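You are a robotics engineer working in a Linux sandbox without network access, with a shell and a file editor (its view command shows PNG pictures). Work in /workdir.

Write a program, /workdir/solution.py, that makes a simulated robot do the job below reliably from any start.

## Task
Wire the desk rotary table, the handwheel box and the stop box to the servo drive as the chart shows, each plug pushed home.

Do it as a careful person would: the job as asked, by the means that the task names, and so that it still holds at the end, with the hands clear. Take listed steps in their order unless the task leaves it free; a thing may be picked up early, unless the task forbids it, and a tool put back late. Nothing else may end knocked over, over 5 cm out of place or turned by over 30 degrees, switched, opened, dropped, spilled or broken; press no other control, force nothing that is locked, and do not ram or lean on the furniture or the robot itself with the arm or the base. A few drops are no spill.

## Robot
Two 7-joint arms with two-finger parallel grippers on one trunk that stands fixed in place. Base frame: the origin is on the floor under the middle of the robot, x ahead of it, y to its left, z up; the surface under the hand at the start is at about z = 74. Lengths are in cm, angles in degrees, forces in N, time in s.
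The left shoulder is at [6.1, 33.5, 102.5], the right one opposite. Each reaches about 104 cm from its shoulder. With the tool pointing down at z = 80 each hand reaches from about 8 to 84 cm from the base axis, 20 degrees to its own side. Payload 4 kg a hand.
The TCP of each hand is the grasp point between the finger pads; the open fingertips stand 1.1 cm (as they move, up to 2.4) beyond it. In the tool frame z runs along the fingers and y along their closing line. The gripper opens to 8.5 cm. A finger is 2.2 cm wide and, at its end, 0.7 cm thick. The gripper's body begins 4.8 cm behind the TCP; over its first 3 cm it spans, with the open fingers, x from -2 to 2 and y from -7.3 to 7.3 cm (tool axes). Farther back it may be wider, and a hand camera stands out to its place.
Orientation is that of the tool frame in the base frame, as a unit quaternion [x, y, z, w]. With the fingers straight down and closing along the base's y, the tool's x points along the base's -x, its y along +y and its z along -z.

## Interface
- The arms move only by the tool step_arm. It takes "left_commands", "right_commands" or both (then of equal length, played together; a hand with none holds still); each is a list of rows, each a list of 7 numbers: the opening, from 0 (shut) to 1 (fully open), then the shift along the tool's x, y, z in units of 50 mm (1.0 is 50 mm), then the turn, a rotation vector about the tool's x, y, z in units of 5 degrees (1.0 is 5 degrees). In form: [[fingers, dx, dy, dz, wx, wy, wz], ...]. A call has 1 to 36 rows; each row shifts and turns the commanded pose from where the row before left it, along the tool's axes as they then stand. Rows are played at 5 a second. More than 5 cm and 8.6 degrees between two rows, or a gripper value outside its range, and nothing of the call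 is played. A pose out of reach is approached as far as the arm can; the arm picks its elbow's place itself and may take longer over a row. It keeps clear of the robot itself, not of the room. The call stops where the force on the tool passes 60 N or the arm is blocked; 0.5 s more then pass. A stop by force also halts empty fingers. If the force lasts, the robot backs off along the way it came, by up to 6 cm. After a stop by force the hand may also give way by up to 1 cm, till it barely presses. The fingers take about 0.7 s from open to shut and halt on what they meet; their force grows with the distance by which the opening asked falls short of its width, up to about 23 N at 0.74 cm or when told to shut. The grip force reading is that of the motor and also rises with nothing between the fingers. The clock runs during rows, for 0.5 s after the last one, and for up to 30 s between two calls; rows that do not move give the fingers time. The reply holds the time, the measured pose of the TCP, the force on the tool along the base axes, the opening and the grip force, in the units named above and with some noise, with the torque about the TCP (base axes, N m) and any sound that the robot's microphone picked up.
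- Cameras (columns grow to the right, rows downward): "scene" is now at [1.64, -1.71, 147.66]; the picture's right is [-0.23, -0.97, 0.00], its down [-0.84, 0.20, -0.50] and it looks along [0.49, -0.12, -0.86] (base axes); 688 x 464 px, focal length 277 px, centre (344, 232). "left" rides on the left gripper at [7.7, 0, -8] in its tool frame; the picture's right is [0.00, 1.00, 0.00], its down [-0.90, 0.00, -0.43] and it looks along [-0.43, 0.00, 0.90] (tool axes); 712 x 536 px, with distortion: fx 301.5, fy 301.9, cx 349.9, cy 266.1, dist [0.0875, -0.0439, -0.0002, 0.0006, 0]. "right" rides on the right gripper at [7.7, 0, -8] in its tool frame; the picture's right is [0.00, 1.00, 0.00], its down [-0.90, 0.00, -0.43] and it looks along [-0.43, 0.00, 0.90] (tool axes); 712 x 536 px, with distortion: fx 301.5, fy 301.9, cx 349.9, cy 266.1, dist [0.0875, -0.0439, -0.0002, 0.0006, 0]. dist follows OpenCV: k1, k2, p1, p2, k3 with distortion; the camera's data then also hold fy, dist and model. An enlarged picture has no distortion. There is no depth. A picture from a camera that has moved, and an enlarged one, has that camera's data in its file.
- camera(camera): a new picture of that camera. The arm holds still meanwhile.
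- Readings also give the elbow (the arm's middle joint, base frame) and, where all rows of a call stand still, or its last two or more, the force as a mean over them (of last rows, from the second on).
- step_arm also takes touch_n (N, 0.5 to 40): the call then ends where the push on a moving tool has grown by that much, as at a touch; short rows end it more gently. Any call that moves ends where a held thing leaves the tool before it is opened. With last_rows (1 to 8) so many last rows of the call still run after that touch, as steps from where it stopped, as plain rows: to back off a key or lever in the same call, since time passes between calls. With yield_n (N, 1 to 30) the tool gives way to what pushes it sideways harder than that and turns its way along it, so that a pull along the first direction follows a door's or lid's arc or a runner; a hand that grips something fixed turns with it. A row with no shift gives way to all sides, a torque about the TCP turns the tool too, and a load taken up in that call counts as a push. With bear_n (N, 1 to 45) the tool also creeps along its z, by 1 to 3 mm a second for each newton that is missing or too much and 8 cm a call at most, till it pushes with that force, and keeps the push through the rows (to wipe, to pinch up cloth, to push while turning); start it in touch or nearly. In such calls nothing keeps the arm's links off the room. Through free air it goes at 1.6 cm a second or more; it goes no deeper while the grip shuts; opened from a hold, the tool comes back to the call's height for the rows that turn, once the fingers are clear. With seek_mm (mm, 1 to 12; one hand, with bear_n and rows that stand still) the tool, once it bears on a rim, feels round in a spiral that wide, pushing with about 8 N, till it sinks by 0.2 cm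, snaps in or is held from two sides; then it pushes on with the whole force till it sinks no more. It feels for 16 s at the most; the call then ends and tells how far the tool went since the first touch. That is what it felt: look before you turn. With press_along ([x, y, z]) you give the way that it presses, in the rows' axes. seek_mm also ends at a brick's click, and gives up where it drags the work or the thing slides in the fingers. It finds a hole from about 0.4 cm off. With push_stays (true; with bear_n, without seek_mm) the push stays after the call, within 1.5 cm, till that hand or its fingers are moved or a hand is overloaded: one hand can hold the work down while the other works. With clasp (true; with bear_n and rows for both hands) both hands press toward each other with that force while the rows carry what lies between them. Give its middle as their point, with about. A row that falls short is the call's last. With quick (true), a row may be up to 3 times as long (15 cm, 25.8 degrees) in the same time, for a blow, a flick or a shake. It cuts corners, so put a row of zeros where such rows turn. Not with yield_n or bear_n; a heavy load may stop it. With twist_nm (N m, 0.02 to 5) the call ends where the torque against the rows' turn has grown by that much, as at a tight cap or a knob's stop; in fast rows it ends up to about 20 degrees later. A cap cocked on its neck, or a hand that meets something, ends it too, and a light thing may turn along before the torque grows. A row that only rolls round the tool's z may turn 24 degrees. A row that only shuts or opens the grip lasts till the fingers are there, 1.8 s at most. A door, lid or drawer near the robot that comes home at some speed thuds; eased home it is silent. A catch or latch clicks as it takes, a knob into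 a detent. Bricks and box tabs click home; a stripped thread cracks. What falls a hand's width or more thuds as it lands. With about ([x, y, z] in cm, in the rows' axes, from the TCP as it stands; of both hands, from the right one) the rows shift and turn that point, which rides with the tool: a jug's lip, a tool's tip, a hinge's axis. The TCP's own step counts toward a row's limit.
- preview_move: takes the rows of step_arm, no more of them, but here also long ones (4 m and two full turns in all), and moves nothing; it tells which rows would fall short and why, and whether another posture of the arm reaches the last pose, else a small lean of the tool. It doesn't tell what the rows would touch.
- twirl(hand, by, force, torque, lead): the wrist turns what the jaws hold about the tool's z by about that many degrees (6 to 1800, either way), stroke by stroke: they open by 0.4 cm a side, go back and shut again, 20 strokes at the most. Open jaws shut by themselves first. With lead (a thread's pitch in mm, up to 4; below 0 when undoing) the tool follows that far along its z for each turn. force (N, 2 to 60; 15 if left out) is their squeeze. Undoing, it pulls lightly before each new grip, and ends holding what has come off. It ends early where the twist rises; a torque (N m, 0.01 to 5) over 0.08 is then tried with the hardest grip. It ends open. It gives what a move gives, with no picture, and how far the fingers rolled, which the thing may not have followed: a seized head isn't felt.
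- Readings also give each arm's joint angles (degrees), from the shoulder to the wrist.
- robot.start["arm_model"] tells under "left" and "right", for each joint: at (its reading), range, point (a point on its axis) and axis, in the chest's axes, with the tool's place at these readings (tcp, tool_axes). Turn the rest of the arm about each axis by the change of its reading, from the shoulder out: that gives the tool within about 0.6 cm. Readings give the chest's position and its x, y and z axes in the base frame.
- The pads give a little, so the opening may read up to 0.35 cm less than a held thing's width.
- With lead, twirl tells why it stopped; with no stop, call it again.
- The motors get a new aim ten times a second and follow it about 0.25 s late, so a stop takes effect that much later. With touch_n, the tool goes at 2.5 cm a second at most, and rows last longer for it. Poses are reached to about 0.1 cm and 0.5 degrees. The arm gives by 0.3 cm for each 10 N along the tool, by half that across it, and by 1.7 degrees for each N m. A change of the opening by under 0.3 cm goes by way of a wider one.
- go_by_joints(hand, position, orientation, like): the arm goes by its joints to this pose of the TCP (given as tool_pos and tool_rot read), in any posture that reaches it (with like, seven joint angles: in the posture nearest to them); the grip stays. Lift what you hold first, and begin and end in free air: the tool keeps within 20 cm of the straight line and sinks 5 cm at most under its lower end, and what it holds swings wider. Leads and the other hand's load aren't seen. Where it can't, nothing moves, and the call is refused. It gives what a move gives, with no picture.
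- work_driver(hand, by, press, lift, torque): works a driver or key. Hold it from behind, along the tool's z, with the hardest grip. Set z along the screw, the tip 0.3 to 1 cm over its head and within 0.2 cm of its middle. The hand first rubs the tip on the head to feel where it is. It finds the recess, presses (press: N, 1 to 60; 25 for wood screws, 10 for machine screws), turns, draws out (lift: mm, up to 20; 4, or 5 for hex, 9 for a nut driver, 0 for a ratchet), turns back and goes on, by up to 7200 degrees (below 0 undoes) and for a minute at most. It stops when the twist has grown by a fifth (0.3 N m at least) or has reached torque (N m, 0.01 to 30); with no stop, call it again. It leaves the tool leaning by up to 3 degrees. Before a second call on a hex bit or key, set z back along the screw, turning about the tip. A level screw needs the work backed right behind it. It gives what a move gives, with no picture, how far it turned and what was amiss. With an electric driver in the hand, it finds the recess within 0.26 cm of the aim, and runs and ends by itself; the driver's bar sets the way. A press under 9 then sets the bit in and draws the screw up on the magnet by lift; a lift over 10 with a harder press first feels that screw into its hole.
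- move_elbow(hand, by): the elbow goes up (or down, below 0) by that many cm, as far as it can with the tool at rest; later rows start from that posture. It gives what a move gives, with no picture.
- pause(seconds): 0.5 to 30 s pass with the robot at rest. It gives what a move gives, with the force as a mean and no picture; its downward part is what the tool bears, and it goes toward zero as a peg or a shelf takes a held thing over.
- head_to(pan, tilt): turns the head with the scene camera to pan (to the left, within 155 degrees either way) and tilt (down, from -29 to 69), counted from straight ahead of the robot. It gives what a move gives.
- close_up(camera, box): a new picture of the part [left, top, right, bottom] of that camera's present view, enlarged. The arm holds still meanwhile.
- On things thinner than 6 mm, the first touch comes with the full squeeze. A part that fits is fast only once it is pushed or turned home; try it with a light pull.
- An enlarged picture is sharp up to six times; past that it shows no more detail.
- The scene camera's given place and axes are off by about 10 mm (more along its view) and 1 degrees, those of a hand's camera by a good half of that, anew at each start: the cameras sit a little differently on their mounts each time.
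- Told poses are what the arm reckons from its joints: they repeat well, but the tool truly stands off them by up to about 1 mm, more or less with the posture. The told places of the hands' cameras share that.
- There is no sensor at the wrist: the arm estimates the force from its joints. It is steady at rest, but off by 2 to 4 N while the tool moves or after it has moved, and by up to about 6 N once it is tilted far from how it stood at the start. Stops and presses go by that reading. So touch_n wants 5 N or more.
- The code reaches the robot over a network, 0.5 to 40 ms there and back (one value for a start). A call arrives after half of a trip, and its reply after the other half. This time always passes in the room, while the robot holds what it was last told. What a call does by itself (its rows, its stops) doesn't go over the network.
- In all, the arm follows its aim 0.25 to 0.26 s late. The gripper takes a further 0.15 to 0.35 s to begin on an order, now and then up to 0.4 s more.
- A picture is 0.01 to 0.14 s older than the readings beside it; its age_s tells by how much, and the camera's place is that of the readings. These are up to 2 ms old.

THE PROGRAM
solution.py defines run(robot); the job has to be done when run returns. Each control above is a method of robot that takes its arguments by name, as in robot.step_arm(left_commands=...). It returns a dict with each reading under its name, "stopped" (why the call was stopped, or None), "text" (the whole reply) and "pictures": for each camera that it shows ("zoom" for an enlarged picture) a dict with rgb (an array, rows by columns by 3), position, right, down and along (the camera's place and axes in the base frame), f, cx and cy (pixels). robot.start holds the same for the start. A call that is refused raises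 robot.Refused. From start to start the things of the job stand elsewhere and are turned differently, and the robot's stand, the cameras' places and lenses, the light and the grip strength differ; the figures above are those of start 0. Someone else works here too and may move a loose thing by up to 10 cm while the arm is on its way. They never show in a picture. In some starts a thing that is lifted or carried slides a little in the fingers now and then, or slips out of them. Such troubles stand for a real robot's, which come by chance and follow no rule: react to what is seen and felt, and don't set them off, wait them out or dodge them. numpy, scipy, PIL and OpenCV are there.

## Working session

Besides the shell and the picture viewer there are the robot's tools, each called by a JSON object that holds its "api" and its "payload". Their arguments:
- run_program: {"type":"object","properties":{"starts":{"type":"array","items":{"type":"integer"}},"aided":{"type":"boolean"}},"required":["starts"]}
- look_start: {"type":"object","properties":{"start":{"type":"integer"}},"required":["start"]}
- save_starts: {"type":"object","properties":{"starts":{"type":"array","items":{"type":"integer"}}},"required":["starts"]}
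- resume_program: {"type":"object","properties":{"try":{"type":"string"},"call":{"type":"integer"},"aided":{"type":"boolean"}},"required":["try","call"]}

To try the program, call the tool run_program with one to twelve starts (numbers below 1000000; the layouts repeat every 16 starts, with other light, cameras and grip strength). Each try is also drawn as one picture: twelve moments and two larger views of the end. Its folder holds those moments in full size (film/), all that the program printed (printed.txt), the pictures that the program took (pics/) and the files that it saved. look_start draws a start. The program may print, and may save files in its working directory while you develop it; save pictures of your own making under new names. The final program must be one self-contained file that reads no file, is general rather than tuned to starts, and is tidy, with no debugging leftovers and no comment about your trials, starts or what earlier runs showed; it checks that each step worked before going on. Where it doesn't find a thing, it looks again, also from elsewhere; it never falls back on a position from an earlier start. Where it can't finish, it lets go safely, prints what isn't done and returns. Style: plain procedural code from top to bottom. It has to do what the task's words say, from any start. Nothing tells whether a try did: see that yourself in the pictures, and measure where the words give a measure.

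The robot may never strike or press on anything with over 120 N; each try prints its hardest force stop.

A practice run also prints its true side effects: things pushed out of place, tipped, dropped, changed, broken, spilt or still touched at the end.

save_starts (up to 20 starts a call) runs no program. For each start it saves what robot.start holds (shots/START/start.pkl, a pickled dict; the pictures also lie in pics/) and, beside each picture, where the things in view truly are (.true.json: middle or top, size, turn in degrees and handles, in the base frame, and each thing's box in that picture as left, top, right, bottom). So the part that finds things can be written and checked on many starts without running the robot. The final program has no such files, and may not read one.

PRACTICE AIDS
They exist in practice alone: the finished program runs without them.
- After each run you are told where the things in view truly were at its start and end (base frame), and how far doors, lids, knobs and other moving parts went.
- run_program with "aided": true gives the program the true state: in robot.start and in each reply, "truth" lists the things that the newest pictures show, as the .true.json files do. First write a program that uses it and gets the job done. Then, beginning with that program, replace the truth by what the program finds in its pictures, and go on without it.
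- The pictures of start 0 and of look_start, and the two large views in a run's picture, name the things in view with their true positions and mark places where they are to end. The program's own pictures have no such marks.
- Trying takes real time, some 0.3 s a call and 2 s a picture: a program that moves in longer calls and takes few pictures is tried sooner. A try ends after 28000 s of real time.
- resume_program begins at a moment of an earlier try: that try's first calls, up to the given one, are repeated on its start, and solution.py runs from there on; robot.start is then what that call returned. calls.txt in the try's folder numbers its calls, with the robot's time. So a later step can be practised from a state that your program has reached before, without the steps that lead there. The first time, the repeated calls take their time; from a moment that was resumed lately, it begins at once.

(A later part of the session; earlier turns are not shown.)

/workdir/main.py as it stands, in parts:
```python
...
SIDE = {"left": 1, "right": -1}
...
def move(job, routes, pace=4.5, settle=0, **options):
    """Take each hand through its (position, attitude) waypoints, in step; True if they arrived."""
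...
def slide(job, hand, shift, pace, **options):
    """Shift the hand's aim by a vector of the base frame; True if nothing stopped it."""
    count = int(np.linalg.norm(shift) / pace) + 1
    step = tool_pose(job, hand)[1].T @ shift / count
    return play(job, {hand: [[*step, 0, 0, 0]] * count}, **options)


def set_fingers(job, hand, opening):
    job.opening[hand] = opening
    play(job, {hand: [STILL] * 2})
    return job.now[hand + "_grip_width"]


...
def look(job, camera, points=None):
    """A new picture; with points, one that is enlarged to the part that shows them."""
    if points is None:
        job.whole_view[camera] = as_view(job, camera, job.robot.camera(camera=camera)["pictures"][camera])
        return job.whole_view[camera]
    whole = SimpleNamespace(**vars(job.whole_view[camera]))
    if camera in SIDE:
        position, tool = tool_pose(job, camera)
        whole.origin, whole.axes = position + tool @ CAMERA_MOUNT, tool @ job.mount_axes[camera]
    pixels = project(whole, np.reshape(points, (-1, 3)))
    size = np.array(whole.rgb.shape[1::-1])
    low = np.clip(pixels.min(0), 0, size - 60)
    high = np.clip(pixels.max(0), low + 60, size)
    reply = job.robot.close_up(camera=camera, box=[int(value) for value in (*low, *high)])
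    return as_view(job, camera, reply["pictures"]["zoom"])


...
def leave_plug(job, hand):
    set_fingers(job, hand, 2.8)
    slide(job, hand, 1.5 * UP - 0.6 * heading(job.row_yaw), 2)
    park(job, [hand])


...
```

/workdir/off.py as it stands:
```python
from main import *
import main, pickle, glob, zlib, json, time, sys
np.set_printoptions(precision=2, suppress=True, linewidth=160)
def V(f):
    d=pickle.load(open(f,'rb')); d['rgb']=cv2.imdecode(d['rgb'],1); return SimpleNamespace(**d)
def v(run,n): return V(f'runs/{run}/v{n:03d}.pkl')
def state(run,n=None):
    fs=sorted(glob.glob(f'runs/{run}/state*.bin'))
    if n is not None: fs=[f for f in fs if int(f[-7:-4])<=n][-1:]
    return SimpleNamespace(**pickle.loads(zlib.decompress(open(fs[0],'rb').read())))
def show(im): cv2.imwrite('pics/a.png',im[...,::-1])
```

{"api": "run_program", "payload": {"starts": [24], "aided": true}}

```text
start 24: the program ran to its end; ended at 440 s after 285 calls; force stops 0; side effects: none; picture: runs/029_start24/film.png
truly, at the start (base frame, cm): orange lead middle [51.8, -4.3, 74.3]; orange plug middle [51.8, 17.9, 74.7], turned 0.0 degrees; orange plug middle [52.1, -26.5, 74.7], turned 0.0 degrees; green lead middle [40.6, 3.4, 74.6]; green plug middle [46.4, 24.4, 74.7], turned -12.0 degrees; green plug middle [40.0, -18.1, 74.7], turned 16.0 degrees; blue lead middle [44.0, -7.1, 74.3]; blue plug middle [42.1, 14.6, 74.7], turned 104.0 degrees; blue plug middle [42.0, -29.2, 74.7], turned -9.0 degrees; yellow lead middle [37.4, -11.8, 74.3]; yellow plug middle [40.2, 10.3, 74.7], turned -44.0 degrees; yellow plug middle [34.8, -33.8, 74.7], turned -8.0 degrees; wiring chart middle [78.0, -1.1, 91.4], turned -94.0 degrees
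truly, at the end (base frame, cm): orange lead middle [47.1, 8.4, 76.6]; orange plug middle [57.7, 20.1, 78.2], turned -69.0 degrees; orange plug middle [57.7, -3.0, 78.2], turned 177.0 degrees; green lead middle [46.0, 8.4, 76.1]; green plug middle [57.7, 13.9, 78.2], turned -96.0 degrees; green plug middle [57.7, 3.0, 78.2], turned 122.0 degrees; blue lead middle [46.0, -20.1, 76.0]; blue plug middle [57.7, -15.0, 78.2], turned 97.0 degrees; blue plug middle [57.7, -25.5, 78.2], turned -16.0 degrees; yellow lead middle [47.8, -22.3, 76.8]; yellow plug middle [57.7, -9.0, 78.2], turned 41.0 degrees; yellow plug middle [57.7, -35.7, 78.2], turned 113.0 degrees; magnet rotor middle [41.5, 55.0, 76.1], turned -90.0 degrees; cracked disc middle [39.5, -79.0, 74.8], turned -90.0 degrees; new disc middle [49.5, -71.0, 76.2], turned -90.0 degrees; disc carrier middle [49.5, -71.0, 75.1], turned -90.0 degrees
All plugs are home.
```

```bash
cd /workdir && echo "hold measurements: $(grep -c '  hold ' runs/029_start24/log.txt), plugged: $(grep -c 'plugged True' runs/029_start24/log.txt)"; cp main.py solution.py && cmp solution.py main_v9.py && python3 -m py_compile solution.py && echo clean; grep -nE "open\(|imwrite|pickle|truth" solution.py; awk 'length>120' solution.py | wc -l
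```

```text
hold measurements: 0, plugged: 8
clean
0
```

{"api": "run_program", "payload": {"starts": [101612,203213,304814,406415,508000,609601,711202,812803,914404,51205,152806,254407], "aided": false}}

```text
start 101612: the program ran to its end; ended at 396 s after 262 calls; force stops 0; side effects: none; picture: runs/030_start101612/film.png
truly, at the start (base frame, cm): orange lead middle [49.7, -6.5, 74.3]; orange plug middle [50.0, 15.7, 74.7], turned -1.0 degrees; orange plug middle [49.8, -28.7, 74.7], turned -1.0 degrees; green lead middle [45.7, 3.4, 74.3]; green plug middle [46.1, 25.6, 74.7], turned -1.0 degrees; green plug middle [45.6, -18.8, 74.7], turned -1.0 degrees; blue lead middle [39.4, -23.1, 74.3]; blue plug middle [38.5, -1.0, 74.7], turned 2.0 degrees; blue plug middle [40.7, -45.3, 74.7], turned 2.0 degrees; yellow lead middle [31.7, -4.0, 74.3]; yellow plug middle [33.4, 18.1, 74.7], turned -5.0 degrees; yellow plug middle [30.2, -26.1, 74.7], turned -5.0 degrees; wiring chart middle [79.7, -14.7, 91.4], turned -93.0 degrees
truly, at the end (base frame, cm): orange lead middle [42.4, 3.2, 75.8]; orange plug middle [52.7, 15.1, 78.2], turned -93.0 degrees; orange plug middle [52.7, -8.0, 78.2], turned -88.0 degrees; green lead middle [41.0, 3.3, 76.2]; green plug middle [52.7, 8.9, 78.2], turned -7.0 degrees; green plug middle [52.7, -2.0, 78.2], turned -48.0 degrees; blue lead middle [41.0, -25.1, 76.1]; blue plug middle [52.7, -20.0, 78.2], turned 91.0 degrees; blue plug middle [52.7, -30.5, 78.2], turned -65.0 degrees; yellow lead middle [42.8, -27.3, 76.8]; yellow plug middle [52.7, -14.0, 78.2], turned -85.0 degrees; yellow plug middle [52.7, -40.7, 78.2], turned 57.0 degrees; magnet rotor middle [36.5, 50.0, 76.1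], turned -90.0 degrees; motor stator middle [47.5, 71.0, 77.6], turned -90.0 degrees; new disc middle [44.5, -76.0, 76.2], turned -90.0 degrees; disc carrier middle [44.5, -76.0, 75.1], turned -90.0 degrees
All plugs are home.

start 203213: the program ran to its end; ended at 430 s after 285 calls; force stops 0; side effects: none; picture: runs/030_start203213/film.png
truly, at the start (base frame, cm): orange lead middle [40.7, -12.1, 74.6]; orange plug middle [43.1, 9.9, 74.7], turned -4.0 degrees; orange plug middle [40.6, -34.3, 74.7], turned -176.0 degrees; green lead middle [38.3, -6.5, 74.4]; green plug middle [36.9, 14.8, 74.7], turned -13.0 degrees; green plug middle [46.1, -27.0, 74.7], turned -161.0 degrees; blue lead middle [29.6, -20.8, 74.3]; blue plug middle [30.0, 1.4, 74.7], turned -1.0 degrees; blue plug middle [29.5, -43.0, 74.7], turned -1.0 degrees; yellow lead middle [25.4, -20.1, 74.3]; yellow plug middle [26.9, 2.0, 74.7], turned -4.0 degrees; yellow plug middle [24.2, -42.3, 74.7], turned -4.0 degrees; wiring chart middle [70.4, -18.0, 91.4], turned -94.0 degrees
truly, at the end (base frame, cm): orange lead middle [37.1, 3.5, 76.4]; orange plug middle [47.7, 15.1, 78.2], turned -178.0 degrees; orange plug middle [47.7, -8.0, 78.2], turned 39.0 degrees; green lead middle [36.1, 3.4, 75.9]; green plug middle [47.7, 8.9, 78.2], turned -92.0 degrees; green plug middle [47.7, -2.0, 78.2], turned -89.0 degrees; blue lead middle [36.0, -25.1, 76.0]; blue plug middle [47.7, -20.0, 78.1], turned 170.0 degrees; blue plug middle [47.7, -30.5, 78.2], turned -14.0 degrees; yellow lead middle [37.8, -27.3, 76.6]; yellow plug middle [47.7, -14.0, 78.2], turned 176.0 degrees; yellow plug middle [47.7, -40.7, 78.2], turned -27.0 degrees; magnet rotor middle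 [31.5, 50.0, 76.1], turned -90.0 degrees; motor stator middle [42.5, 71.0, 77.6], turned -90.0 degrees; new disc middle [39.5, -76.0, 76.2], turned -90.0 degrees; disc carrier middle [39.5, -76.0, 75.1], turned -90.0 degrees
All plugs are home.

start 304814: the program ran to its end; ended at 455 s after 285 calls; force stops 0; side effects: none; picture: runs/030_start304814/film.png
truly, at the start (base frame, cm): orange lead middle [59.6, 3.3, 74.3]; orange plug middle [59.5, 25.5, 74.7], turned 0.0 degrees; orange plug middle [60.0, -18.9, 74.7], turned 0.0 degrees; green lead middle [50.1, 9.8, 74.3]; green plug middle [50.0, 32.0, 74.7], turned 0.0 degrees; green plug middle [50.5, -12.4, 74.7], turned 0.0 degrees; blue lead middle [47.7, -5.8, 74.3]; blue plug middle [45.4, 16.3, 74.7], turned 6.0 degrees; blue plug middle [50.3, -27.9, 74.7], turned 6.0 degrees; yellow lead middle [55.7, 12.4, 74.3]; yellow plug middle [55.6, 34.6, 74.7], turned 0.0 degrees; yellow plug middle [56.0, -9.8, 74.7], turned 0.0 degrees
truly, at the end (base frame, cm): orange lead middle [52.1, 18.5, 76.6]; orange plug middle [62.7, 30.1, 78.2], turned 156.0 degrees; orange plug middle [62.5, 7.0, 78.3], turned 110.0 degrees; green lead middle [51.0, 18.4, 76.0]; green plug middle [62.7, 23.9, 78.1], turned -179.0 degrees; green plug middle [62.7, 13.0, 78.2], turned 86.0 degrees; blue lead middle [51.0, -10.1, 76.1]; blue plug middle [62.7, -5.0, 78.2], turned 45.0 degrees; blue plug middle [62.7, -15.5, 78.1], turned 3.0 degrees; yellow lead middle [53.0, -12.3, 76.0]; yellow plug middle [62.7, 1.0, 78.2], turned -128.0 degrees; yellow plug middle [62.7, -25.7, 78.2], turned 73.0 degrees; magnet rotor middle [46.5, 65.0, 76.1], turned -90.0 degrees; cracked disc middle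 [44.5, -69.0, 74.8], turned -90.0 degrees; new disc middle [54.5, -61.0, 76.2], turned -90.0 degrees; disc carrier middle [54.5, -61.0, 75.1], turned -90.0 degrees
All plugs are home.

start 406415: the program ran to its end; ended at 464 s after 289 calls; force stops 0; side effects: none; picture: runs/030_start406415/film.png
truly, at the start (base frame, cm): orange lead middle [59.1, 3.0, 74.3]; orange plug middle [57.4, 25.2, 74.7], turned 4.0 degrees; orange plug middle [61.1, -19.1, 74.7], turned 4.0 degrees; green lead middle [53.4, 10.9, 74.3]; green plug middle [49.8, 32.8, 74.7], turned 9.0 degrees; green plug middle [57.4, -11.0, 74.7], turned 9.0 degrees; blue lead middle [46.3, -5.4, 74.3]; blue plug middle [42.4, 16.5, 74.7], turned 12.0 degrees; blue plug middle [48.3, -27.5, 74.7], turned 1.0 degrees; yellow lead middle [47.9, 7.0, 74.3]; yellow plug middle [44.6, 28.9, 74.7], turned 8.0 degrees; yellow plug middle [50.9, -14.9, 74.7], turned 0.0 degrees; motor cover middle [64.0, 66.5, 75.0], turned -70.0 degrees; magnet rotor middle [46.5, 70.0, 76.1], turned -90.0 degrees
truly, at the end (base frame, cm): orange lead middle [52.1, 23.5, 76.6]; orange plug middle [62.7, 35.1, 78.2], turned 96.0 degrees; orange plug middle [62.7, 12.0, 78.2], turned 86.0 degrees; green lead middle [51.0, 23.4, 76.1]; green plug middle [62.7, 28.9, 78.2], turned -171.0 degrees; green plug middle [62.7, 18.0, 78.2], turned 89.0 degrees; blue lead middle [51.0, -5.1, 76.2]; blue plug middle [62.7, 0.0, 78.2], turned -30.0 degrees; blue plug middle [62.7, -10.5, 78.2], turned -171.0 degrees; yellow lead middle [53.0, -7.3, 76.0]; yellow plug middle [62.7, 6.0, 78.2], turned 124.0 degrees; yellow plug middle [62.7, -20.7, 78.2], turned -8.0 degrees; cracked disc middle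 [44.5, -64.0, 74.8], turned -90.0 degrees; magnet rotor middle [46.5, 70.0, 76.1], turned -90.0 degrees; new disc middle [54.5, -56.0, 76.2], turned -90.0 degrees; disc carrier middle [54.5, -56.0, 75.1], turned -90.0 degrees
All plugs are home.

start 508000: the program ran to its end; ended at 430 s after 285 calls; force stops 0; side effects: none; picture: runs/030_start508000/film.png
truly, at the start (base frame, cm): orange lead middle [43.0, -11.6, 74.3]; orange plug middle [46.2, 10.4, 74.7], turned -9.0 degrees; orange plug middle [41.6, -33.7, 74.7], turned 1.0 degrees; green lead middle [40.3, -1.5, 74.3]; green plug middle [45.2, 20.2, 74.7], turned -13.0 degrees; green plug middle [35.7, -23.2, 74.7], turned -13.0 degrees; blue lead middle [39.1, -18.7, 74.3]; blue plug middle [39.8, 3.5, 74.7], turned 77.0 degrees; blue plug middle [38.9, -40.9, 74.7], turned 2.0 degrees; yellow lead middle [27.9, -21.8, 74.3]; yellow plug middle [29.9, 0.4, 74.7], turned -5.0 degrees; yellow plug middle [26.1, -43.9, 74.7], turned -5.0 degrees; wiring chart middle [70.5, -7.4, 91.4], turned -80.0 degrees
truly, at the end (base frame, cm): orange lead middle [37.1, 3.5, 76.4]; orange plug middle [47.7, 15.1, 78.1], turned -177.0 degrees; orange plug middle [47.7, -8.0, 78.2], turned 20.0 degrees; green lead middle [36.1, 3.3, 76.0]; green plug middle [47.7, 8.9, 78.2], turned 115.0 degrees; green plug middle [47.7, -2.0, 78.2], turned 30.0 degrees; blue lead middle [36.0, -25.4, 76.0]; blue plug middle [47.6, -20.0, 78.2], turned -112.0 degrees; blue plug middle [47.7, -30.5, 78.2], turned -12.0 degrees; yellow lead middle [37.8, -27.3, 76.7]; yellow plug middle [47.7, -14.0, 78.1], turned -170.0 degrees; yellow plug middle [47.7, -40.7, 78.2], turned 44.0 degrees;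 magnet rotor middle [31.5, 50.0, 76.1], turned -90.0 degrees; motor stator middle [42.5, 71.0, 77.6], turned -90.0 degrees; new disc middle [39.5, -76.0, 76.2], turned -90.0 degrees; disc carrier middle [39.5, -76.0, 75.1], turned -90.0 degrees
All plugs are home.

start 609601: the program ran to its end; ended at 365 s after 239 calls; force stops 0; side effects: none; picture: runs/030_start609601/film.png
truly, at the start (base frame, cm): orange lead middle [60.0, 14.1, 74.3]; orange plug middle [61.8, 36.2, 74.7], turned -4.0 degrees; orange plug middle [58.6, -8.1, 74.7], turned -4.0 degrees; green lead middle [53.0, 14.3, 74.3]; green plug middle [53.5, 36.5, 74.7], turned -2.0 degrees; green plug middle [53.7, -7.9, 74.7], turned 4.0 degrees; blue lead middle [49.3, -11.0, 74.3]; blue plug middle [46.3, 11.0, 74.7], turned 8.0 degrees; blue plug middle [52.6, -32.9, 74.7], turned 8.0 degrees; yellow lead middle [50.2, 1.7, 74.3]; yellow plug middle [48.4, 23.8, 74.7], turned 3.0 degrees; yellow plug middle [52.5, -20.4, 74.7], turned 5.0 degrees; wiring chart middle [83.5, -0.6, 91.4], turned -90.0 degrees
truly, at the end (base frame, cm): orange lead middle [52.1, 18.5, 76.6]; orange plug middle [62.7, 30.1, 78.2], turned -91.0 degrees; orange plug middle [62.7, 7.0, 78.2], turned -75.0 degrees; green lead middle [51.0, 18.4, 76.0]; green plug middle [62.7, 23.9, 78.2], turned -165.0 degrees; green plug middle [62.7, 13.0, 78.2], turned 87.0 degrees; blue lead middle [51.0, -10.1, 76.1]; blue plug middle [62.7, -5.0, 78.2], turned 157.0 degrees; blue plug middle [62.7, -15.5, 78.2], turned 75.0 degrees; yellow lead middle [53.0, -12.4, 76.0]; yellow plug middle [62.7, 1.0, 78.2], turned 150.0 degrees; yellow plug middle [62.7, -25.7, 78.2], turned 11.0 degrees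; magnet rotor middle [46.5, 65.0, 76.1], turned -90.0 degrees; cracked disc middle [44.5, -69.0, 74.8], turned -90.0 degrees; new disc middle [54.5, -61.0, 76.2], turned -90.0 degrees; disc carrier middle [54.5, -61.0, 75.1], turned -90.0 degrees
All plugs are home.

start 711202: the program ran to its end; ended at 393 s after 262 calls; force stops 0; side effects: none; picture: runs/030_start711202/film.png
truly, at the start (base frame, cm): orange lead middle [48.3, -10.9, 74.4]; orange plug middle [46.8, 11.2, 74.8], turned 96.0 degrees; orange plug middle [49.0, -33.1, 74.7], turned 2.0 degrees; green lead middle [47.2, 0.4, 74.3]; green plug middle [49.2, 22.5, 74.7], turned -5.0 degrees; green plug middle [45.4, -21.8, 74.7], turned -6.0 degrees; blue lead middle [37.4, -12.5, 74.3]; blue plug middle [38.2, 9.7, 74.7], turned -2.0 degrees; blue plug middle [37.0, -34.7, 74.7], turned -2.0 degrees; yellow lead middle [30.0, -16.2, 74.3]; yellow plug middle [29.1, 5.9, 74.7], turned 2.0 degrees; yellow plug middle [31.2, -38.4, 74.7], turned 2.0 degrees; wiring chart middle [73.6, 1.5, 91.4], turned -85.0 degrees
truly, at the end (base frame, cm): orange lead middle [42.1, 8.5, 76.5]; orange plug middle [52.7, 20.1, 78.1], turned 175.0 degrees; orange plug middle [52.7, -3.0, 78.2], turned -113.0 degrees; green lead middle [41.1, 8.4, 76.0]; green plug middle [52.7, 13.9, 78.2], turned -94.0 degrees; green plug middle [52.7, 3.0, 78.2], turned 78.0 degrees; blue lead middle [41.0, -20.1, 76.0]; blue plug middle [52.7, -15.0, 78.1], turned 176.0 degrees; blue plug middle [52.7, -25.5, 78.2], turned 64.0 degrees; yellow lead middle [42.8, -22.3, 76.7]; yellow plug middle [52.7, -9.0, 78.2], turned 87.0 degrees; yellow plug middle [52.7, -35.7, 78.2], turned 63.0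 degrees; magnet rotor middle [36.5, 55.0, 76.1], turned -90.0 degrees; new disc middle [44.5, -71.0, 76.2], turned -90.0 degrees; disc carrier middle [44.5, -71.0, 75.1], turned -90.0 degrees; cracked disc middle [34.5, -79.0, 74.8], turned -90.0 degrees
All plugs are home.

start 812803: the program ran to its end; ended at 469 s after 286 calls; force stops 0; side effects: none; picture: runs/030_start812803/film.png
truly, at the start (base frame, cm): orange lead middle [44.7, -1.4, 74.6]; orange plug middle [47.5, 20.6, 74.7], turned 4.0 degrees; orange plug middle [41.5, -23.3, 74.7], turned -6.0 degrees; green lead middle [47.4, 6.5, 74.3]; green plug middle [50.5, 28.3, 74.7], turned -6.0 degrees; green plug middle [45.4, -15.5, 74.7], turned -4.0 degrees; blue lead middle [44.2, 5.6, 74.4]; blue plug middle [38.3, 27.0, 74.7], turned 15.0 degrees; blue plug middle [50.2, -15.7, 74.7], turned 14.0 degrees; yellow lead middle [29.9, -5.8, 74.3]; yellow plug middle [30.5, 16.4, 74.7], turned -2.0 degrees; yellow plug middle [29.5, -27.9, 74.7], turned -2.0 degrees; wiring chart middle [76.1, -4.1, 91.4], turned -88.0 degrees
truly, at the end (base frame, cm): orange lead middle [42.1, 18.5, 76.6]; orange plug middle [52.7, 30.1, 78.2], turned -148.0 degrees; orange plug middle [52.7, 7.0, 78.3], turned 160.0 degrees; green lead middle [41.0, 18.3, 76.0]; green plug middle [52.7, 23.9, 78.2], turned -163.0 degrees; green plug middle [52.7, 13.0, 78.2], turned 109.0 degrees; blue lead middle [41.0, -10.1, 76.0]; blue plug middle [52.7, -5.0, 78.2], turned -92.0 degrees; blue plug middle [52.7, -15.5, 78.1], turned 7.0 degrees; yellow lead middle [42.8, -12.3, 76.7]; yellow plug middle [52.6, 1.0, 78.3], turned -39.0 degrees; yellow plug middle [52.7, -25.7, 78.2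], turned 4.0 degrees; magnet rotor middle [36.5, 65.0, 76.1], turned -90.0 degrees; cracked disc middle [34.5, -69.0, 74.8], turned -90.0 degrees; new disc middle [44.5, -61.0, 76.2], turned -90.0 degrees; disc carrier middle [44.5, -61.0, 75.1], turned -90.0 degrees
All plugs are home.

start 914404: the program ran to its end; ended at 446 s after 285 calls; force stops 0; side effects: none; picture: runs/030_start914404/film.png
truly, at the start (base frame, cm): orange lead middle [52.8, -8.7, 74.3]; orange plug middle [54.1, 13.2, 74.7], turned 10.0 degrees; orange plug middle [49.1, -30.5, 74.7], turned -10.0 degrees; green lead middle [51.3, 8.3, 74.3]; green plug middle [54.3, 30.3, 74.7], turned -6.0 degrees; green plug middle [46.2, -13.2, 74.7], turned -21.0 degrees; blue lead middle [42.6, -3.4, 74.3]; blue plug middle [41.4, 18.8, 74.7], turned 3.0 degrees; blue plug middle [44.1, -25.5, 74.7], turned 3.0 degrees; yellow lead middle [33.4, -6.5, 74.3]; yellow plug middle [33.3, 15.7, 74.7], turned 0.0 degrees; yellow plug middle [33.7, -28.7, 74.7], turned 0.0 degrees; wiring chart middle [80.4, -13.9, 91.4], turned -98.0 degrees
truly, at the end (base frame, cm): orange lead middle [47.1, 8.5, 76.5]; orange plug middle [57.7, 20.1, 78.2], turned 170.0 degrees; orange plug middle [57.7, -3.0, 78.2], turned 73.0 degrees; green lead middle [46.0, 8.3, 76.0]; green plug middle [57.7, 13.9, 78.2], turned 159.0 degrees; green plug middle [57.7, 3.0, 78.2], turned -16.0 degrees; blue lead middle [46.0, -20.1, 76.0]; blue plug middle [57.7, -15.0, 78.2], turned 95.0 degrees; blue plug middle [57.7, -25.5, 78.2], turned -10.0 degrees; yellow lead middle [47.8, -22.3, 76.7]; yellow plug middle [57.7, -9.0, 78.2], turned 102.0 degrees; yellow plug middle [57.7,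 -35.7, 78.2], turned 46.0 degrees; magnet rotor middle [41.5, 55.0, 76.1], turned -90.0 degrees; cracked disc middle [39.5, -79.0, 74.8], turned -90.0 degrees; new disc middle [49.5, -71.0, 76.2], turned -90.0 degrees; disc carrier middle [49.5, -71.0, 75.1], turned -90.0 degrees
All plugs are home.

start 51205: the program ran to its end; ended at 445 s after 290 calls; force stops 0; side effects: none; picture: runs/030_start51205/film.png
truly, at the start (base frame, cm): orange lead middle [60.9, 5.1, 74.3]; orange plug middle [60.6, 27.3, 74.7], turned 1.0 degrees; orange plug middle [61.4, -17.1, 74.7], turned 1.0 degrees; green lead middle [52.9, 6.9, 74.3]; green plug middle [49.9, 28.7, 74.7], turned 10.0 degrees; green plug middle [57.0, -14.9, 74.7], turned 11.0 degrees; blue lead middle [46.7, -16.2, 74.3]; blue plug middle [46.5, 6.0, 74.7], turned 1.0 degrees; blue plug middle [47.2, -38.4, 74.7], turned 1.0 degrees; yellow lead middle [50.4, -2.7, 74.3]; yellow plug middle [48.0, 19.2, 74.7], turned 0.0 degrees; yellow plug middle [55.4, -24.2, 74.7], turned 11.0 degrees
truly, at the end (base frame, cm): orange lead middle [52.1, 8.5, 76.6]; orange plug middle [62.7, 20.1, 78.2], turned 106.0 degrees; orange plug middle [62.7, -3.0, 78.2], turned 96.0 degrees; green lead middle [51.0, 8.3, 76.0]; green plug middle [62.7, 13.9, 78.2], turned 107.0 degrees; green plug middle [62.7, 3.0, 78.2], turned -5.0 degrees; blue lead middle [51.0, -20.2, 76.1]; blue plug middle [62.7, -15.0, 78.2], turned 92.0 degrees; blue plug middle [62.7, -25.5, 78.2], turned 131.0 degrees; yellow lead middle [52.8, -22.3, 76.8]; yellow plug middle [62.7, -9.0, 78.2], turned 87.0 degrees; yellow plug middle [62.7, -35.7, 78.2], turned 114.0 degrees; magnet rotor middle [46.5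, 55.0, 76.1], turned -90.0 degrees; cracked disc middle [44.5, -79.0, 74.8], turned -90.0 degrees; new disc middle [54.5, -71.0, 76.2], turned -90.0 degrees; disc carrier middle [54.5, -71.0, 75.1], turned -90.0 degrees
All plugs are home.

start 152806: the program ran to its end; ended at 457 s after 288 calls; force stops 0; side effects: none; picture: runs/030_start152806/film.png
truly, at the start (base frame, cm): orange lead middle [43.4, -15.7, 74.3]; orange plug middle [44.5, 6.5, 74.7], turned -3.0 degrees; orange plug middle [42.5, -37.9, 74.7], turned -3.0 degrees; green lead middle [36.3, -5.5, 74.3]; green plug middle [32.9, 16.4, 74.7], turned 9.0 degrees; green plug middle [39.9, -27.2, 74.7], turned 7.0 degrees; blue lead middle [33.7, -13.3, 74.4]; blue plug middle [35.7, 8.5, 74.7], turned 7.0 degrees; blue plug middle [35.0, -34.9, 74.7], turned 17.0 degrees; yellow lead middle [26.9, -24.4, 74.3]; yellow plug middle [29.7, -2.4, 74.7], turned -8.0 degrees; yellow plug middle [24.3, -46.4, 74.7], turned -8.0 degrees; wiring chart middle [74.2, -7.8, 91.4], turned -93.0 degrees; motor cover middle [49.0, 46.5, 75.0], turned -70.0 degrees
truly, at the end (base frame, cm): orange lead middle [37.1, 3.5, 76.5]; orange plug middle [47.7, 15.1, 78.2], turned 138.0 degrees; orange plug middle [47.7, -8.0, 78.2], turned 43.0 degrees; green lead middle [36.1, 3.3, 76.0]; green plug middle [47.7, 8.9, 78.2], turned 123.0 degrees; green plug middle [47.7, -2.0, 78.2], turned -44.0 degrees; blue lead middle [36.0, -25.1, 76.0]; blue plug middle [47.7, -20.0, 78.2], turned 114.0 degrees; blue plug middle [47.7, -30.5, 78.1], turned 6.0 degrees; yellow lead middle [37.8, -27.3, 76.7]; yellow plug middle [47.7, -14.0, 78.2], turned -171.0 degrees; yellow plug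 middle [47.7, -40.7, 78.2], turned -64.0 degrees; magnet rotor middle [31.5, 50.0, 76.1], turned -90.0 degrees; motor stator middle [42.5, 71.0, 77.6], turned -90.0 degrees; new disc middle [39.5, -76.0, 76.2], turned -90.0 degrees; disc carrier middle [39.5, -76.0, 75.1], turned -90.0 degrees
All plugs are home.

start 254407: the program ran to its end; ended at 386 s after 262 calls; force stops 0; side effects: none; picture: runs/030_start254407/film.png
truly, at the start (base frame, cm): orange lead middle [44.6, 20.8, 74.3]; orange plug middle [46.7, 42.9, 74.7], turned -5.0 degrees; orange plug middle [42.8, -1.3, 74.7], turned -5.0 degrees; green lead middle [38.6, 21.4, 74.3]; green plug middle [41.7, 43.4, 74.7], turned -8.0 degrees; green plug middle [35.8, -0.6, 74.7], turned -8.0 degrees; blue lead middle [44.9, 4.2, 74.3]; blue plug middle [43.1, 26.3, 74.8], turned 94.0 degrees; blue plug middle [45.4, -18.0, 74.7], turned 1.0 degrees; yellow lead middle [30.4, -2.0, 74.3]; yellow plug middle [25.1, 19.6, 74.7], turned 14.0 degrees; yellow plug middle [36.0, -23.4, 74.7], turned 14.0 degrees; wiring chart middle [73.3, 9.4, 91.4], turned -95.0 degrees
truly, at the end (base frame, cm): orange lead middle [37.1, 23.5, 76.6]; orange plug middle [47.7, 35.1, 78.2], turned 109.0 degrees; orange plug middle [47.7, 12.0, 78.2], turned -87.0 degrees; green lead middle [36.0, 23.3, 76.1]; green plug middle [47.7, 28.9, 78.2], turned 113.0 degrees; green plug middle [47.7, 18.0, 78.2], turned 87.0 degrees; blue lead middle [36.0, -5.2, 76.1]; blue plug middle [47.7, 0.0, 78.2], turned 124.0 degrees; blue plug middle [47.7, -10.5, 78.2], turned 79.0 degrees; yellow lead middle [38.0, -7.4, 76.1]; yellow plug middle [47.7, 6.0, 78.2], turned -113.0 degrees; yellow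 plug middle [47.7, -20.7, 78.2], turned 92.0 degrees; cracked disc middle [29.5, -64.0, 74.8], turned -90.0 degrees; new disc middle [39.5, -56.0, 76.2], turned -90.0 degrees; magnet rotor middle [31.5, 70.0, 76.1], turned -90.0 degrees; disc carrier middle [39.5, -56.0, 75.1], turned -90.0 degrees
All plugs are home.
```

{"api": "run_program", "payload": {"starts": [356008,457609,559210,660811], "aided": false}}

```text
start 356008: the program ran to its end; ended at 440 s after 285 calls; force stops 0; side effects: none; picture: runs/031_start356008/film.png
truly, at the start (base frame, cm): orange lead middle [51.8, -4.3, 74.3]; orange plug middle [51.8, 17.9, 74.7], turned 0.0 degrees; orange plug middle [52.1, -26.5, 74.7], turned 0.0 degrees; green lead middle [40.6, 3.4, 74.6]; green plug middle [46.4, 24.4, 74.7], turned -12.0 degrees; green plug middle [40.0, -18.1, 74.7], turned 16.0 degrees; blue lead middle [44.0, -7.1, 74.3]; blue plug middle [42.1, 14.6, 74.7], turned 104.0 degrees; blue plug middle [42.0, -29.2, 74.7], turned -9.0 degrees; yellow lead middle [37.4, -11.8, 74.3]; yellow plug middle [40.2, 10.3, 74.7], turned -44.0 degrees; yellow plug middle [34.8, -33.8, 74.7], turned -8.0 degrees; wiring chart middle [78.0, -1.1, 91.4], turned -94.0 degrees
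truly, at the end (base frame, cm): orange lead middle [47.1, 8.5, 76.5]; orange plug middle [57.7, 20.1, 78.2], turned -169.0 degrees; orange plug middle [57.7, -3.0, 78.2], turned 3.0 degrees; green lead middle [46.0, 8.3, 76.0]; green plug middle [57.7, 13.9, 78.2], turned 140.0 degrees; green plug middle [57.7, 3.0, 78.2], turned 61.0 degrees; blue lead middle [46.0, -20.1, 76.1]; blue plug middle [57.7, -15.0, 78.2], turned 95.0 degrees; blue plug middle [57.7, -25.5, 78.2], turned 127.0 degrees; yellow lead middle [47.8, -22.3, 76.7]; yellow plug middle [57.7, -9.0, 78.2], turned 135.0 degrees; yellow plug middle [57.7, -35.7, 78.1], turned 0.0 degrees; magnet rotor middle [41.5, 55.0, 76.1], turned -90.0 degrees; cracked disc middle [39.5, -79.0, 74.8], turned -90.0 degrees; new disc middle [49.5, -71.0, 76.2], turned -90.0 degrees; disc carrier middle [49.5, -71.0, 75.1], turned -90.0 degrees
All plugs are home.

start 457609: the program ran to its end; ended at 399 s after 262 calls; force stops 0; side effects: none; picture: runs/031_start457609/film.png
truly, at the start (base frame, cm): orange lead middle [49.0, 4.6, 74.3]; orange plug middle [48.0, 26.7, 74.7], turned -1.0 degrees; orange plug middle [50.1, -17.5, 74.7], turned -1.0 degrees; green lead middle [45.6, -4.1, 74.5]; green plug middle [50.6, 17.5, 74.7], turned -9.0 degrees; green plug middle [40.5, -25.7, 74.7], turned 165.0 degrees; blue lead middle [34.6, 3.0, 74.3]; blue plug middle [32.9, 25.1, 74.7], turned 4.0 degrees; blue plug middle [36.6, -19.1, 74.7], turned 5.0 degrees; yellow lead middle [40.2, -16.0, 74.3]; yellow plug middle [36.4, 5.8, 74.7], turned 4.0 degrees; yellow plug middle [45.6, -37.5, 74.7], turned 13.0 degrees; wiring chart middle [76.9, 8.9, 91.4], turned -92.0 degrees
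truly, at the end (base frame, cm): orange lead middle [42.2, 13.3, 76.4]; orange plug middle [52.7, 25.1, 78.2], turned 80.0 degrees; orange plug middle [52.7, 2.0, 78.2], turned -90.0 degrees; green lead middle [41.2, 13.1, 75.9]; green plug middle [52.7, 18.9, 78.2], turned -89.0 degrees; green plug middle [52.7, 8.0, 78.2], turned -90.0 degrees; blue lead middle [41.0, -15.2, 76.2]; blue plug middle [52.7, -10.0, 78.2], turned 95.0 degrees; blue plug middle [52.7, -20.5, 78.2], turned 118.0 degrees; yellow lead middle [43.0, -17.4, 75.9]; yellow plug middle [52.7, -4.0, 78.1], turned -171.0 degrees; yellow plug middle [52.7, -30.7, 78.1], turned 3.0 degrees; magnet rotor middle [36.5, 60.0, 76.1], turned -90.0 degrees; new disc middle [44.5, -66.0, 76.2], turned -90.0 degrees; cracked disc middle [34.5, -74.0, 74.8], turned -90.0 degrees; disc carrier middle [44.5, -66.0, 75.1], turned -90.0 degrees
All plugs are home.

start 559210: the program ran to its end; ended at 577 s after 364 calls; force stops 0; side effects: none; picture: runs/031_start559210/film.png
truly, at the start (base frame, cm): orange lead middle [45.7, 3.7, 74.3]; orange plug middle [46.6, 25.8, 74.8], turned 85.0 degrees; orange plug middle [44.8, -18.5, 74.7], turned -3.0 degrees; green lead middle [47.8, 22.6, 74.3]; green plug middle [54.5, 43.8, 74.7], turned -19.0 degrees; green plug middle [41.2, 1.3, 74.7], turned -19.0 degrees; blue lead middle [35.7, 13.9, 74.3]; blue plug middle [33.5, 35.9, 74.7], turned 6.0 degrees; blue plug middle [38.2, -8.2, 74.7], turned 6.0 degrees; yellow lead middle [31.4, -3.6, 74.3]; yellow plug middle [32.3, 18.5, 74.7], turned -3.0 degrees; yellow plug middle [30.7, -25.8, 74.7], turned -3.0 degrees; wiring chart middle [75.2, 19.2, 91.4], turned -83.0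 degrees; motor cover middle [54.0, 66.5, 75.0], turned -70.0 degrees
truly, at the end (base frame, cm): orange lead middle [42.1, 23.5, 76.5]; orange plug middle [52.7, 35.1, 78.1], turned 149.0 degrees; orange plug middle [52.7, 12.0, 78.2], turned 7.0 degrees; green lead middle [41.0, 23.3, 76.0]; green plug middle [52.7, 28.9, 78.2], turned -143.0 degrees; green plug middle [52.7, 18.0, 78.2], turned 25.0 degrees; blue lead middle [41.0, -5.1, 76.0]; blue plug middle [52.7, 0.0, 78.2], turned 177.0 degrees; blue plug middle [52.7, -10.5, 78.2], turned 53.0 degrees; yellow lead middle [42.8, -7.3, 76.7]; yellow plug middle [52.7, 6.0, 78.2], turned 125.0 degrees; yellow plug middle [52.7, -20.7, 78.2], turned -57.0 degrees; cracked disc middle [34.5, -64.0, 74.8], turned -90.0 degrees; magnet rotor middle [36.5, 70.0, 76.1], turned -90.0 degrees; new disc middle [44.5, -56.0, 76.2], turned -90.0 degrees; disc carrier middle [44.5, -56.0, 75.1], turned -90.0 degrees
All plugs are home.

start 660811: the program ran to its end; ended at 439 s after 282 calls; force stops 0; side effects: none; picture: runs/031_start660811/film.png
truly, at the start (base frame, cm): orange lead middle [43.3, -15.7, 74.3]; orange plug middle [43.1, 6.4, 74.8], turned 89.0 degrees; orange plug middle [44.5, -37.7, 74.7], turned 1.0 degrees; green lead middle [38.6, 10.4, 74.5]; green plug middle [33.6, 31.6, 74.7], turned 16.0 degrees; green plug middle [47.5, -9.6, 74.8], turned 114.0 degrees; blue lead middle [44.5, -2.3, 74.4]; blue plug middle [44.8, 19.7, 74.7], turned 1.0 degrees; blue plug middle [46.1, -24.3, 74.7], turned 7.0 degrees; yellow lead middle [28.1, -7.9, 74.3]; yellow plug middle [30.9, 14.1, 74.7], turned -8.0 degrees; yellow plug middle [25.4, -30.0, 74.7], turned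 -8.0 degrees; wiring chart middle [69.2, -6.3, 91.4], turned -92.0 degrees
truly, at the end (base frame, cm): orange lead middle [37.1, 8.5, 76.5]; orange plug middle [47.6, 20.1, 78.1], turned -167.0 degrees; orange plug middle [47.7, -3.0, 78.2], turned 94.0 degrees; green lead middle [36.1, 8.2, 76.0]; green plug middle [47.7, 13.9, 78.2], turned -61.0 degrees; green plug middle [47.7, 3.0, 78.2], turned 10.0 degrees; blue lead middle [36.0, -20.2, 76.1]; blue plug middle [47.7, -15.0, 78.2], turned 125.0 degrees; blue plug middle [47.6, -25.5, 78.3], turned -171.0 degrees; yellow lead middle [37.8, -22.3, 76.7]; yellow plug middle [47.7, -9.0, 78.1], turned -172.0 degrees; yellow plug middle [47.7, -35.7, 78.2], turned 70.0 degrees; magnet rotor middle [31.5, 55.0, 76.1], turned -90.0 degrees; new disc middle [39.5, -71.0, 76.2], turned -90.0 degrees; disc carrier middle [39.5, -71.0, 75.1], turned -90.0 degrees; cracked disc middle [29.5, -79.0, 74.8], turned -90.0 degrees
All plugs are home.
```

```bash
cd /workdir; R=runs/030_start304814; ls $R/pics | grep png | tail -12 | tr '\n' ' '; awk '{print $1":"$4}' $R/calls.txt | grep -v step_arm | tr '\n' ' ' | sed 's/close_up/z/g; s/camera/c/g'; python3 - <<'E'
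from off import *
R='runs/030_start304814/pics/'
fs=sorted(glob.glob(R+'*_zoom.png'))[-8:]
ims=[cv2.imread(f)[...,::-1] for f in fs[2:5]]
show(np.hstack([cv2.resize(i,(420,int(420*ims[0].shape[0]/ims[0].shape[1]))) for i in ims]))
E
grep -h "HEARD" runs/028_start292812/log.txt | head -3 | cut -c1-220; grep -B5 -A3 "  push True" runs/028_start292812/log.txt | head -9 | cut -c1-170
```

```text
296_zoom.png 305_zoom.png 313_zoom.png 314_zoom.png 316_zoom.png 317_zoom.png 318_zoom.png 319_zoom.png 320_zoom.png 321_zoom.png 322_zoom.png 323_zoom.png 2:head_to 3:c 5:c 7:c 9:c 11:c 13:c 16:c 18:c 20:c 22:c 24:c 26:head_to 27:c 28:z 29:z 30:z 31:z 33:c 35:c 41:c 43:c 53:z 54:z 56:c 58:c 64:c 66:c 76:z 77:z 79:c 81:c 87:c 89:c 99:z 100:z 102:c 104:c 110:c 112:c 122:z 123:z 125:c 127:c 133:c 135:c 142:z 150:z 158:z 159:z 161:z 162:z 164:c 166:c 172:c 174:c 181:z 189:z 197:z 198:z 200:z 201:z 203:c 205:c 211:c 213:c 220:z 228:z 236:z 237:z 239:z 240:z 242:c 244:c 250:c 252:c 259:z 267:z 275:z 276:z 278:z 279:z 280:z 281:z 282:z 283:z 284:z 285:z     . 122 198.60 r [51.90 -1.97 79.90] F [-1.10 0.40 0.00] w 1.44 {'touch_n': 18} row 8 (right hand): the force on the tool changed by as much as was a HEARD snap
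    . 130 214.30 l [52.09 8.92 79.92] F [-2.00 -0.20 0.30] w 1.44 {'touch_n': 18} row 9 (left hand): the force on the tool changed by as much as was as HEARD snap
    . 161 262.60 r [52.07 -7.94 80.21] F [-1.10 0.50 -1.70] w 1.48 {'touch_n': 18} row 8 (right hand): the force on the tool changed by as much as was a HEARD snap
  hold 119 {colour=green place=[-0.78 0.06 1.66] dip=0.00 width=1.44} true [[[-0.77 0.02 1.73] 90]]
   sight [0.00 -0.02 -0.00]
    . 120 193.20 r [50.00 -2.04 79.91] F [-0.70 0.10 -0.10] w 1.44   
    . 121 196.50 r [51.41 -1.99 79.88] F [-0.60 0.30 -0.70] w 1.44 {'touch_n': 8} row 14 (right hand): the force on the tool changed by as much as was  
    . 122 198.60 r [51.90 -1.97 79.90] F [-1.10 0.40 0.00] w 1.44 {'touch_n': 18} row 8 (right hand): the force on the tool changed by as much as was a HEARD snap
  push True end-aim [0.11 0.04 -0.02]
    . 123 199.90 r [51.93 -1.99 80.00] F [0.00 1.10 0.50] w 2.84   
    . 124 200.70 r [51.33 -2.06 81.45] F [-0.40 0.50 1.00] w 2.84   
    . 125 205.10 r [30.00 -59.94 89.80] F [-0.20 -0.20 0.30] w 2.84   
```

View /workdir/pics/a.png

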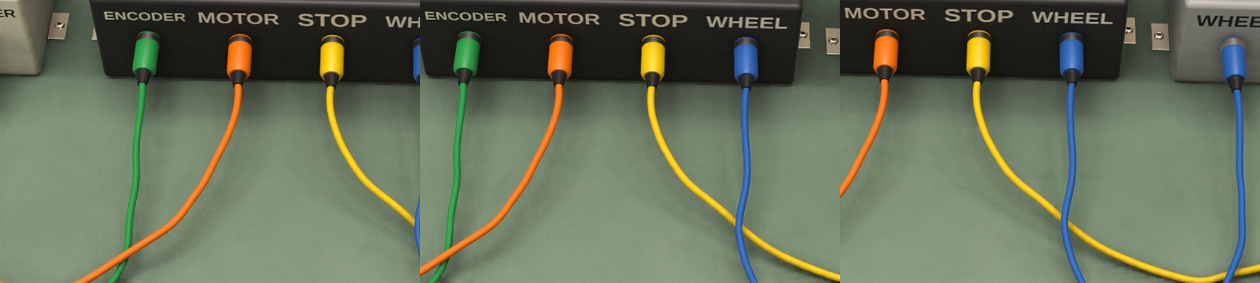

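```bash
cd /workdir && sed -n 180,188p runs/030_start304814/calls.txt && cp main.py solution.py && cat >> solution.py <<'E'


def run(robot):
    job = SimpleNamespace(robot=robot, now=robot.pause(seconds=0.5), heard="", opening=dict.fromkeys(SIDE, 2.8),
                          row_origin=np.array([64., 0, 74]), row_yaw=0.0)
    def tell(what):
        r = robot.camera(camera="scene")
        print(what, [(t["centre"], t["tilt"]) for t in r["truth"] if t["name"] == "orange plug" and t["centre"][1] < 15],
              r["right_tool_pos"], r["right_force"], r["right_grip_width"], "heard:", job.heard)
    tell("as left")
    home = np.array([61.9, 7.0, 79.9])
    move(job, {"right": [(home + [-3, 0, 8], (0, 0, 0))]})
    move(job, {"right": [(home + [-0.5, 0, 3], (0, 0, 0)), (home, (0, 0, 0))]}, pace=1)
    set_fingers(job, "right", 0); tell("gripped")
    slide(job, "right", np.array([-0.2, 0, 0]), 0.05); tell("pull 1")
    slide(job, "right", np.array([-0.15, 0, 0]), 0.05); tell("pull 2")
    slide(job, "right", np.array([0.35, 0, 0]), 0.1); tell("back")
    slide(job, "right", np.array([1.7, 0, 0]), 0.25, touch_n=18); tell("pushed")
    leave_plug(job, "right"); tell("end")
E
```

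```text
180 294.4 s step_arm
181 294.4 s close_up
182 295.7 s step_arm
183 297.9 s step_arm
184 313.0 s step_arm
185 314.4 s step_arm
186 315.2 s step_arm
187 320.0 s step_arm
188 320.9 s step_arm
```

{"api": "resume_program", "payload": {"try": "030_start304814", "call": 285, "aided": true}}

```text
start 304814: the program crashed; ended at 456 s after 2 calls; force stops 0; side effects: none; picture: runs/032_start304814/film.png
truly, at the start (base frame, cm): orange lead middle [59.6, 3.3, 74.3]; orange plug middle [59.5, 25.5, 74.7], turned 0.0 degrees; orange plug middle [60.0, -18.9, 74.7], turned 0.0 degrees; green lead middle [50.1, 9.8, 74.3]; green plug middle [50.0, 32.0, 74.7], turned 0.0 degrees; green plug middle [50.5, -12.4, 74.7], turned 0.0 degrees; blue lead middle [47.7, -5.8, 74.3]; blue plug middle [45.4, 16.3, 74.7], turned 6.0 degrees; blue plug middle [50.3, -27.9, 74.7], turned 6.0 degrees; yellow lead middle [55.7, 12.4, 74.3]; yellow plug middle [55.6, 34.6, 74.7], turned 0.0 degrees; yellow plug middle [56.0, -9.8, 74.7], turned 0.0 degrees
truly, at the end (base frame, cm): orange lead middle [52.1, 18.5, 76.6]; orange plug middle [62.7, 30.1, 78.2], turned 156.0 degrees; orange plug middle [62.5, 7.0, 78.3], turned 110.0 degrees; green lead middle [51.0, 18.4, 76.0]; green plug middle [62.7, 23.9, 78.1], turned -179.0 degrees; green plug middle [62.7, 13.0, 78.2], turned 86.0 degrees; blue lead middle [51.0, -10.1, 76.1]; blue plug middle [62.7, -5.0, 78.2], turned 45.0 degrees; blue plug middle [62.7, -15.5, 78.1], turned 3.0 degrees; yellow lead middle [53.0, -12.3, 76.0]; yellow plug middle [62.7, 1.0, 78.2], turned -128.0 degrees; yellow plug middle [62.7, -25.7, 78.2], turned 73.0 degrees; magnet rotor middle [46.5, 65.0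, 76.1], turned -90.0 degrees; cracked disc middle [44.5, -69.0, 74.8], turned -90.0 degrees; new disc middle [54.5, -61.0, 76.2], turned -90.0 degrees; disc carrier middle [54.5, -61.0, 75.1], turned -90.0 degrees
Traceback (most recent call last):
  File "solution.py", line 1421, in run
    tell("as left")
    ~~~~^^^^^^^^^^^
  File "solution.py", line 1420, in tell
    r["right_tool_pos"], r["right_force"], r["right_grip_width"], "heard:", job.heard)
    ~^^^^^^^^^^^^^^^^^^
KeyError: 'right_tool_pos'
```

```bash
cd /workdir && cp main.py solution.py && cmp solution.py main_v9.py && echo restored
```

```text
restored
```

```bash
cd /workdir && sed 's/r\["right_/job.now["right_/g' runs/032_start304814/solution.py > solution.py && python3 -m py_compile solution.py && echo ok
```

```text
ok
```

{"api": "resume_program", "payload": {"try": "030_start304814", "call": 285, "aided": true}}

```text
start 304814: the program ran to its end; ended at 478 s after 18 calls; force stops 0; side effects: none; picture: runs/033_start304814/film.png
truly, at the start (base frame, cm): orange lead middle [59.6, 3.3, 74.3]; orange plug middle [59.5, 25.5, 74.7], turned 0.0 degrees; orange plug middle [60.0, -18.9, 74.7], turned 0.0 degrees; green lead middle [50.1, 9.8, 74.3]; green plug middle [50.0, 32.0, 74.7], turned 0.0 degrees; green plug middle [50.5, -12.4, 74.7], turned 0.0 degrees; blue lead middle [47.7, -5.8, 74.3]; blue plug middle [45.4, 16.3, 74.7], turned 6.0 degrees; blue plug middle [50.3, -27.9, 74.7], turned 6.0 degrees; yellow lead middle [55.7, 12.4, 74.3]; yellow plug middle [55.6, 34.6, 74.7], turned 0.0 degrees; yellow plug middle [56.0, -9.8, 74.7], turned 0.0 degrees
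truly, at the end (base frame, cm): orange lead middle [52.1, 18.6, 76.6]; orange plug middle [62.7, 30.1, 78.2], turned 156.0 degrees; orange plug middle [62.7, 7.0, 78.2], turned 99.0 degrees; green lead middle [51.0, 18.4, 76.0]; green plug middle [62.7, 23.9, 78.1], turned -179.0 degrees; green plug middle [62.7, 13.0, 78.2], turned 86.0 degrees; blue lead middle [51.0, -10.1, 76.1]; blue plug middle [62.7, -5.0, 78.2], turned 45.0 degrees; blue plug middle [62.7, -15.5, 78.1], turned 3.0 degrees; yellow lead middle [53.0, -12.3, 76.0]; yellow plug middle [62.7, 1.0, 78.2], turned -128.0 degrees; yellow plug middle [62.7, -25.7, 78.2], turned 73.0 degrees; magnet rotor middle [46.5, 65.0, 76.1], turned -90.0 degrees; cracked disc middle [44.5, -69.0, 74.8], turned -90.0 degrees; new disc middle [54.5, -61.0, 76.2], turned -90.0 degrees; disc carrier middle [54.5, -61.0, 75.1], turned -90.0 degrees
as left [([62.5, 7.0, 78.3], 88)] [30.02, -60.07, 90.01] [-1.6, -0.6, 1.2] 2.83 heard: 
gripped [] [61.9, 7.01, 79.93] [-3.1, -3.0, 1.3] 1.47 heard: 
pull 1 [] [61.89, 7.01, 79.92] [1.7, -1.4, 1.9] 1.47 heard: 
pull 2 [] [61.89, 7.01, 79.91] [3.0, -1.8, 1.8] 1.47 heard: 
back [] [61.9, 7.01, 79.93] [-1.4, -3.4, 2.1] 1.47 heard: 
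pushed [] [62.04, 7.02, 79.92] [-1.0, -2.3, 1.8] 1.47 heard: 
end [([62.7, 7.0, 78.2], 89)] [30.17, -60.15, 89.86] [-0.7, 0.0, 2.2] 2.83 heard:
```

```bash
cd /workdir && cp main.py solution.py && cmp solution.py main_v9.py && echo restored
```

```text
restored
```

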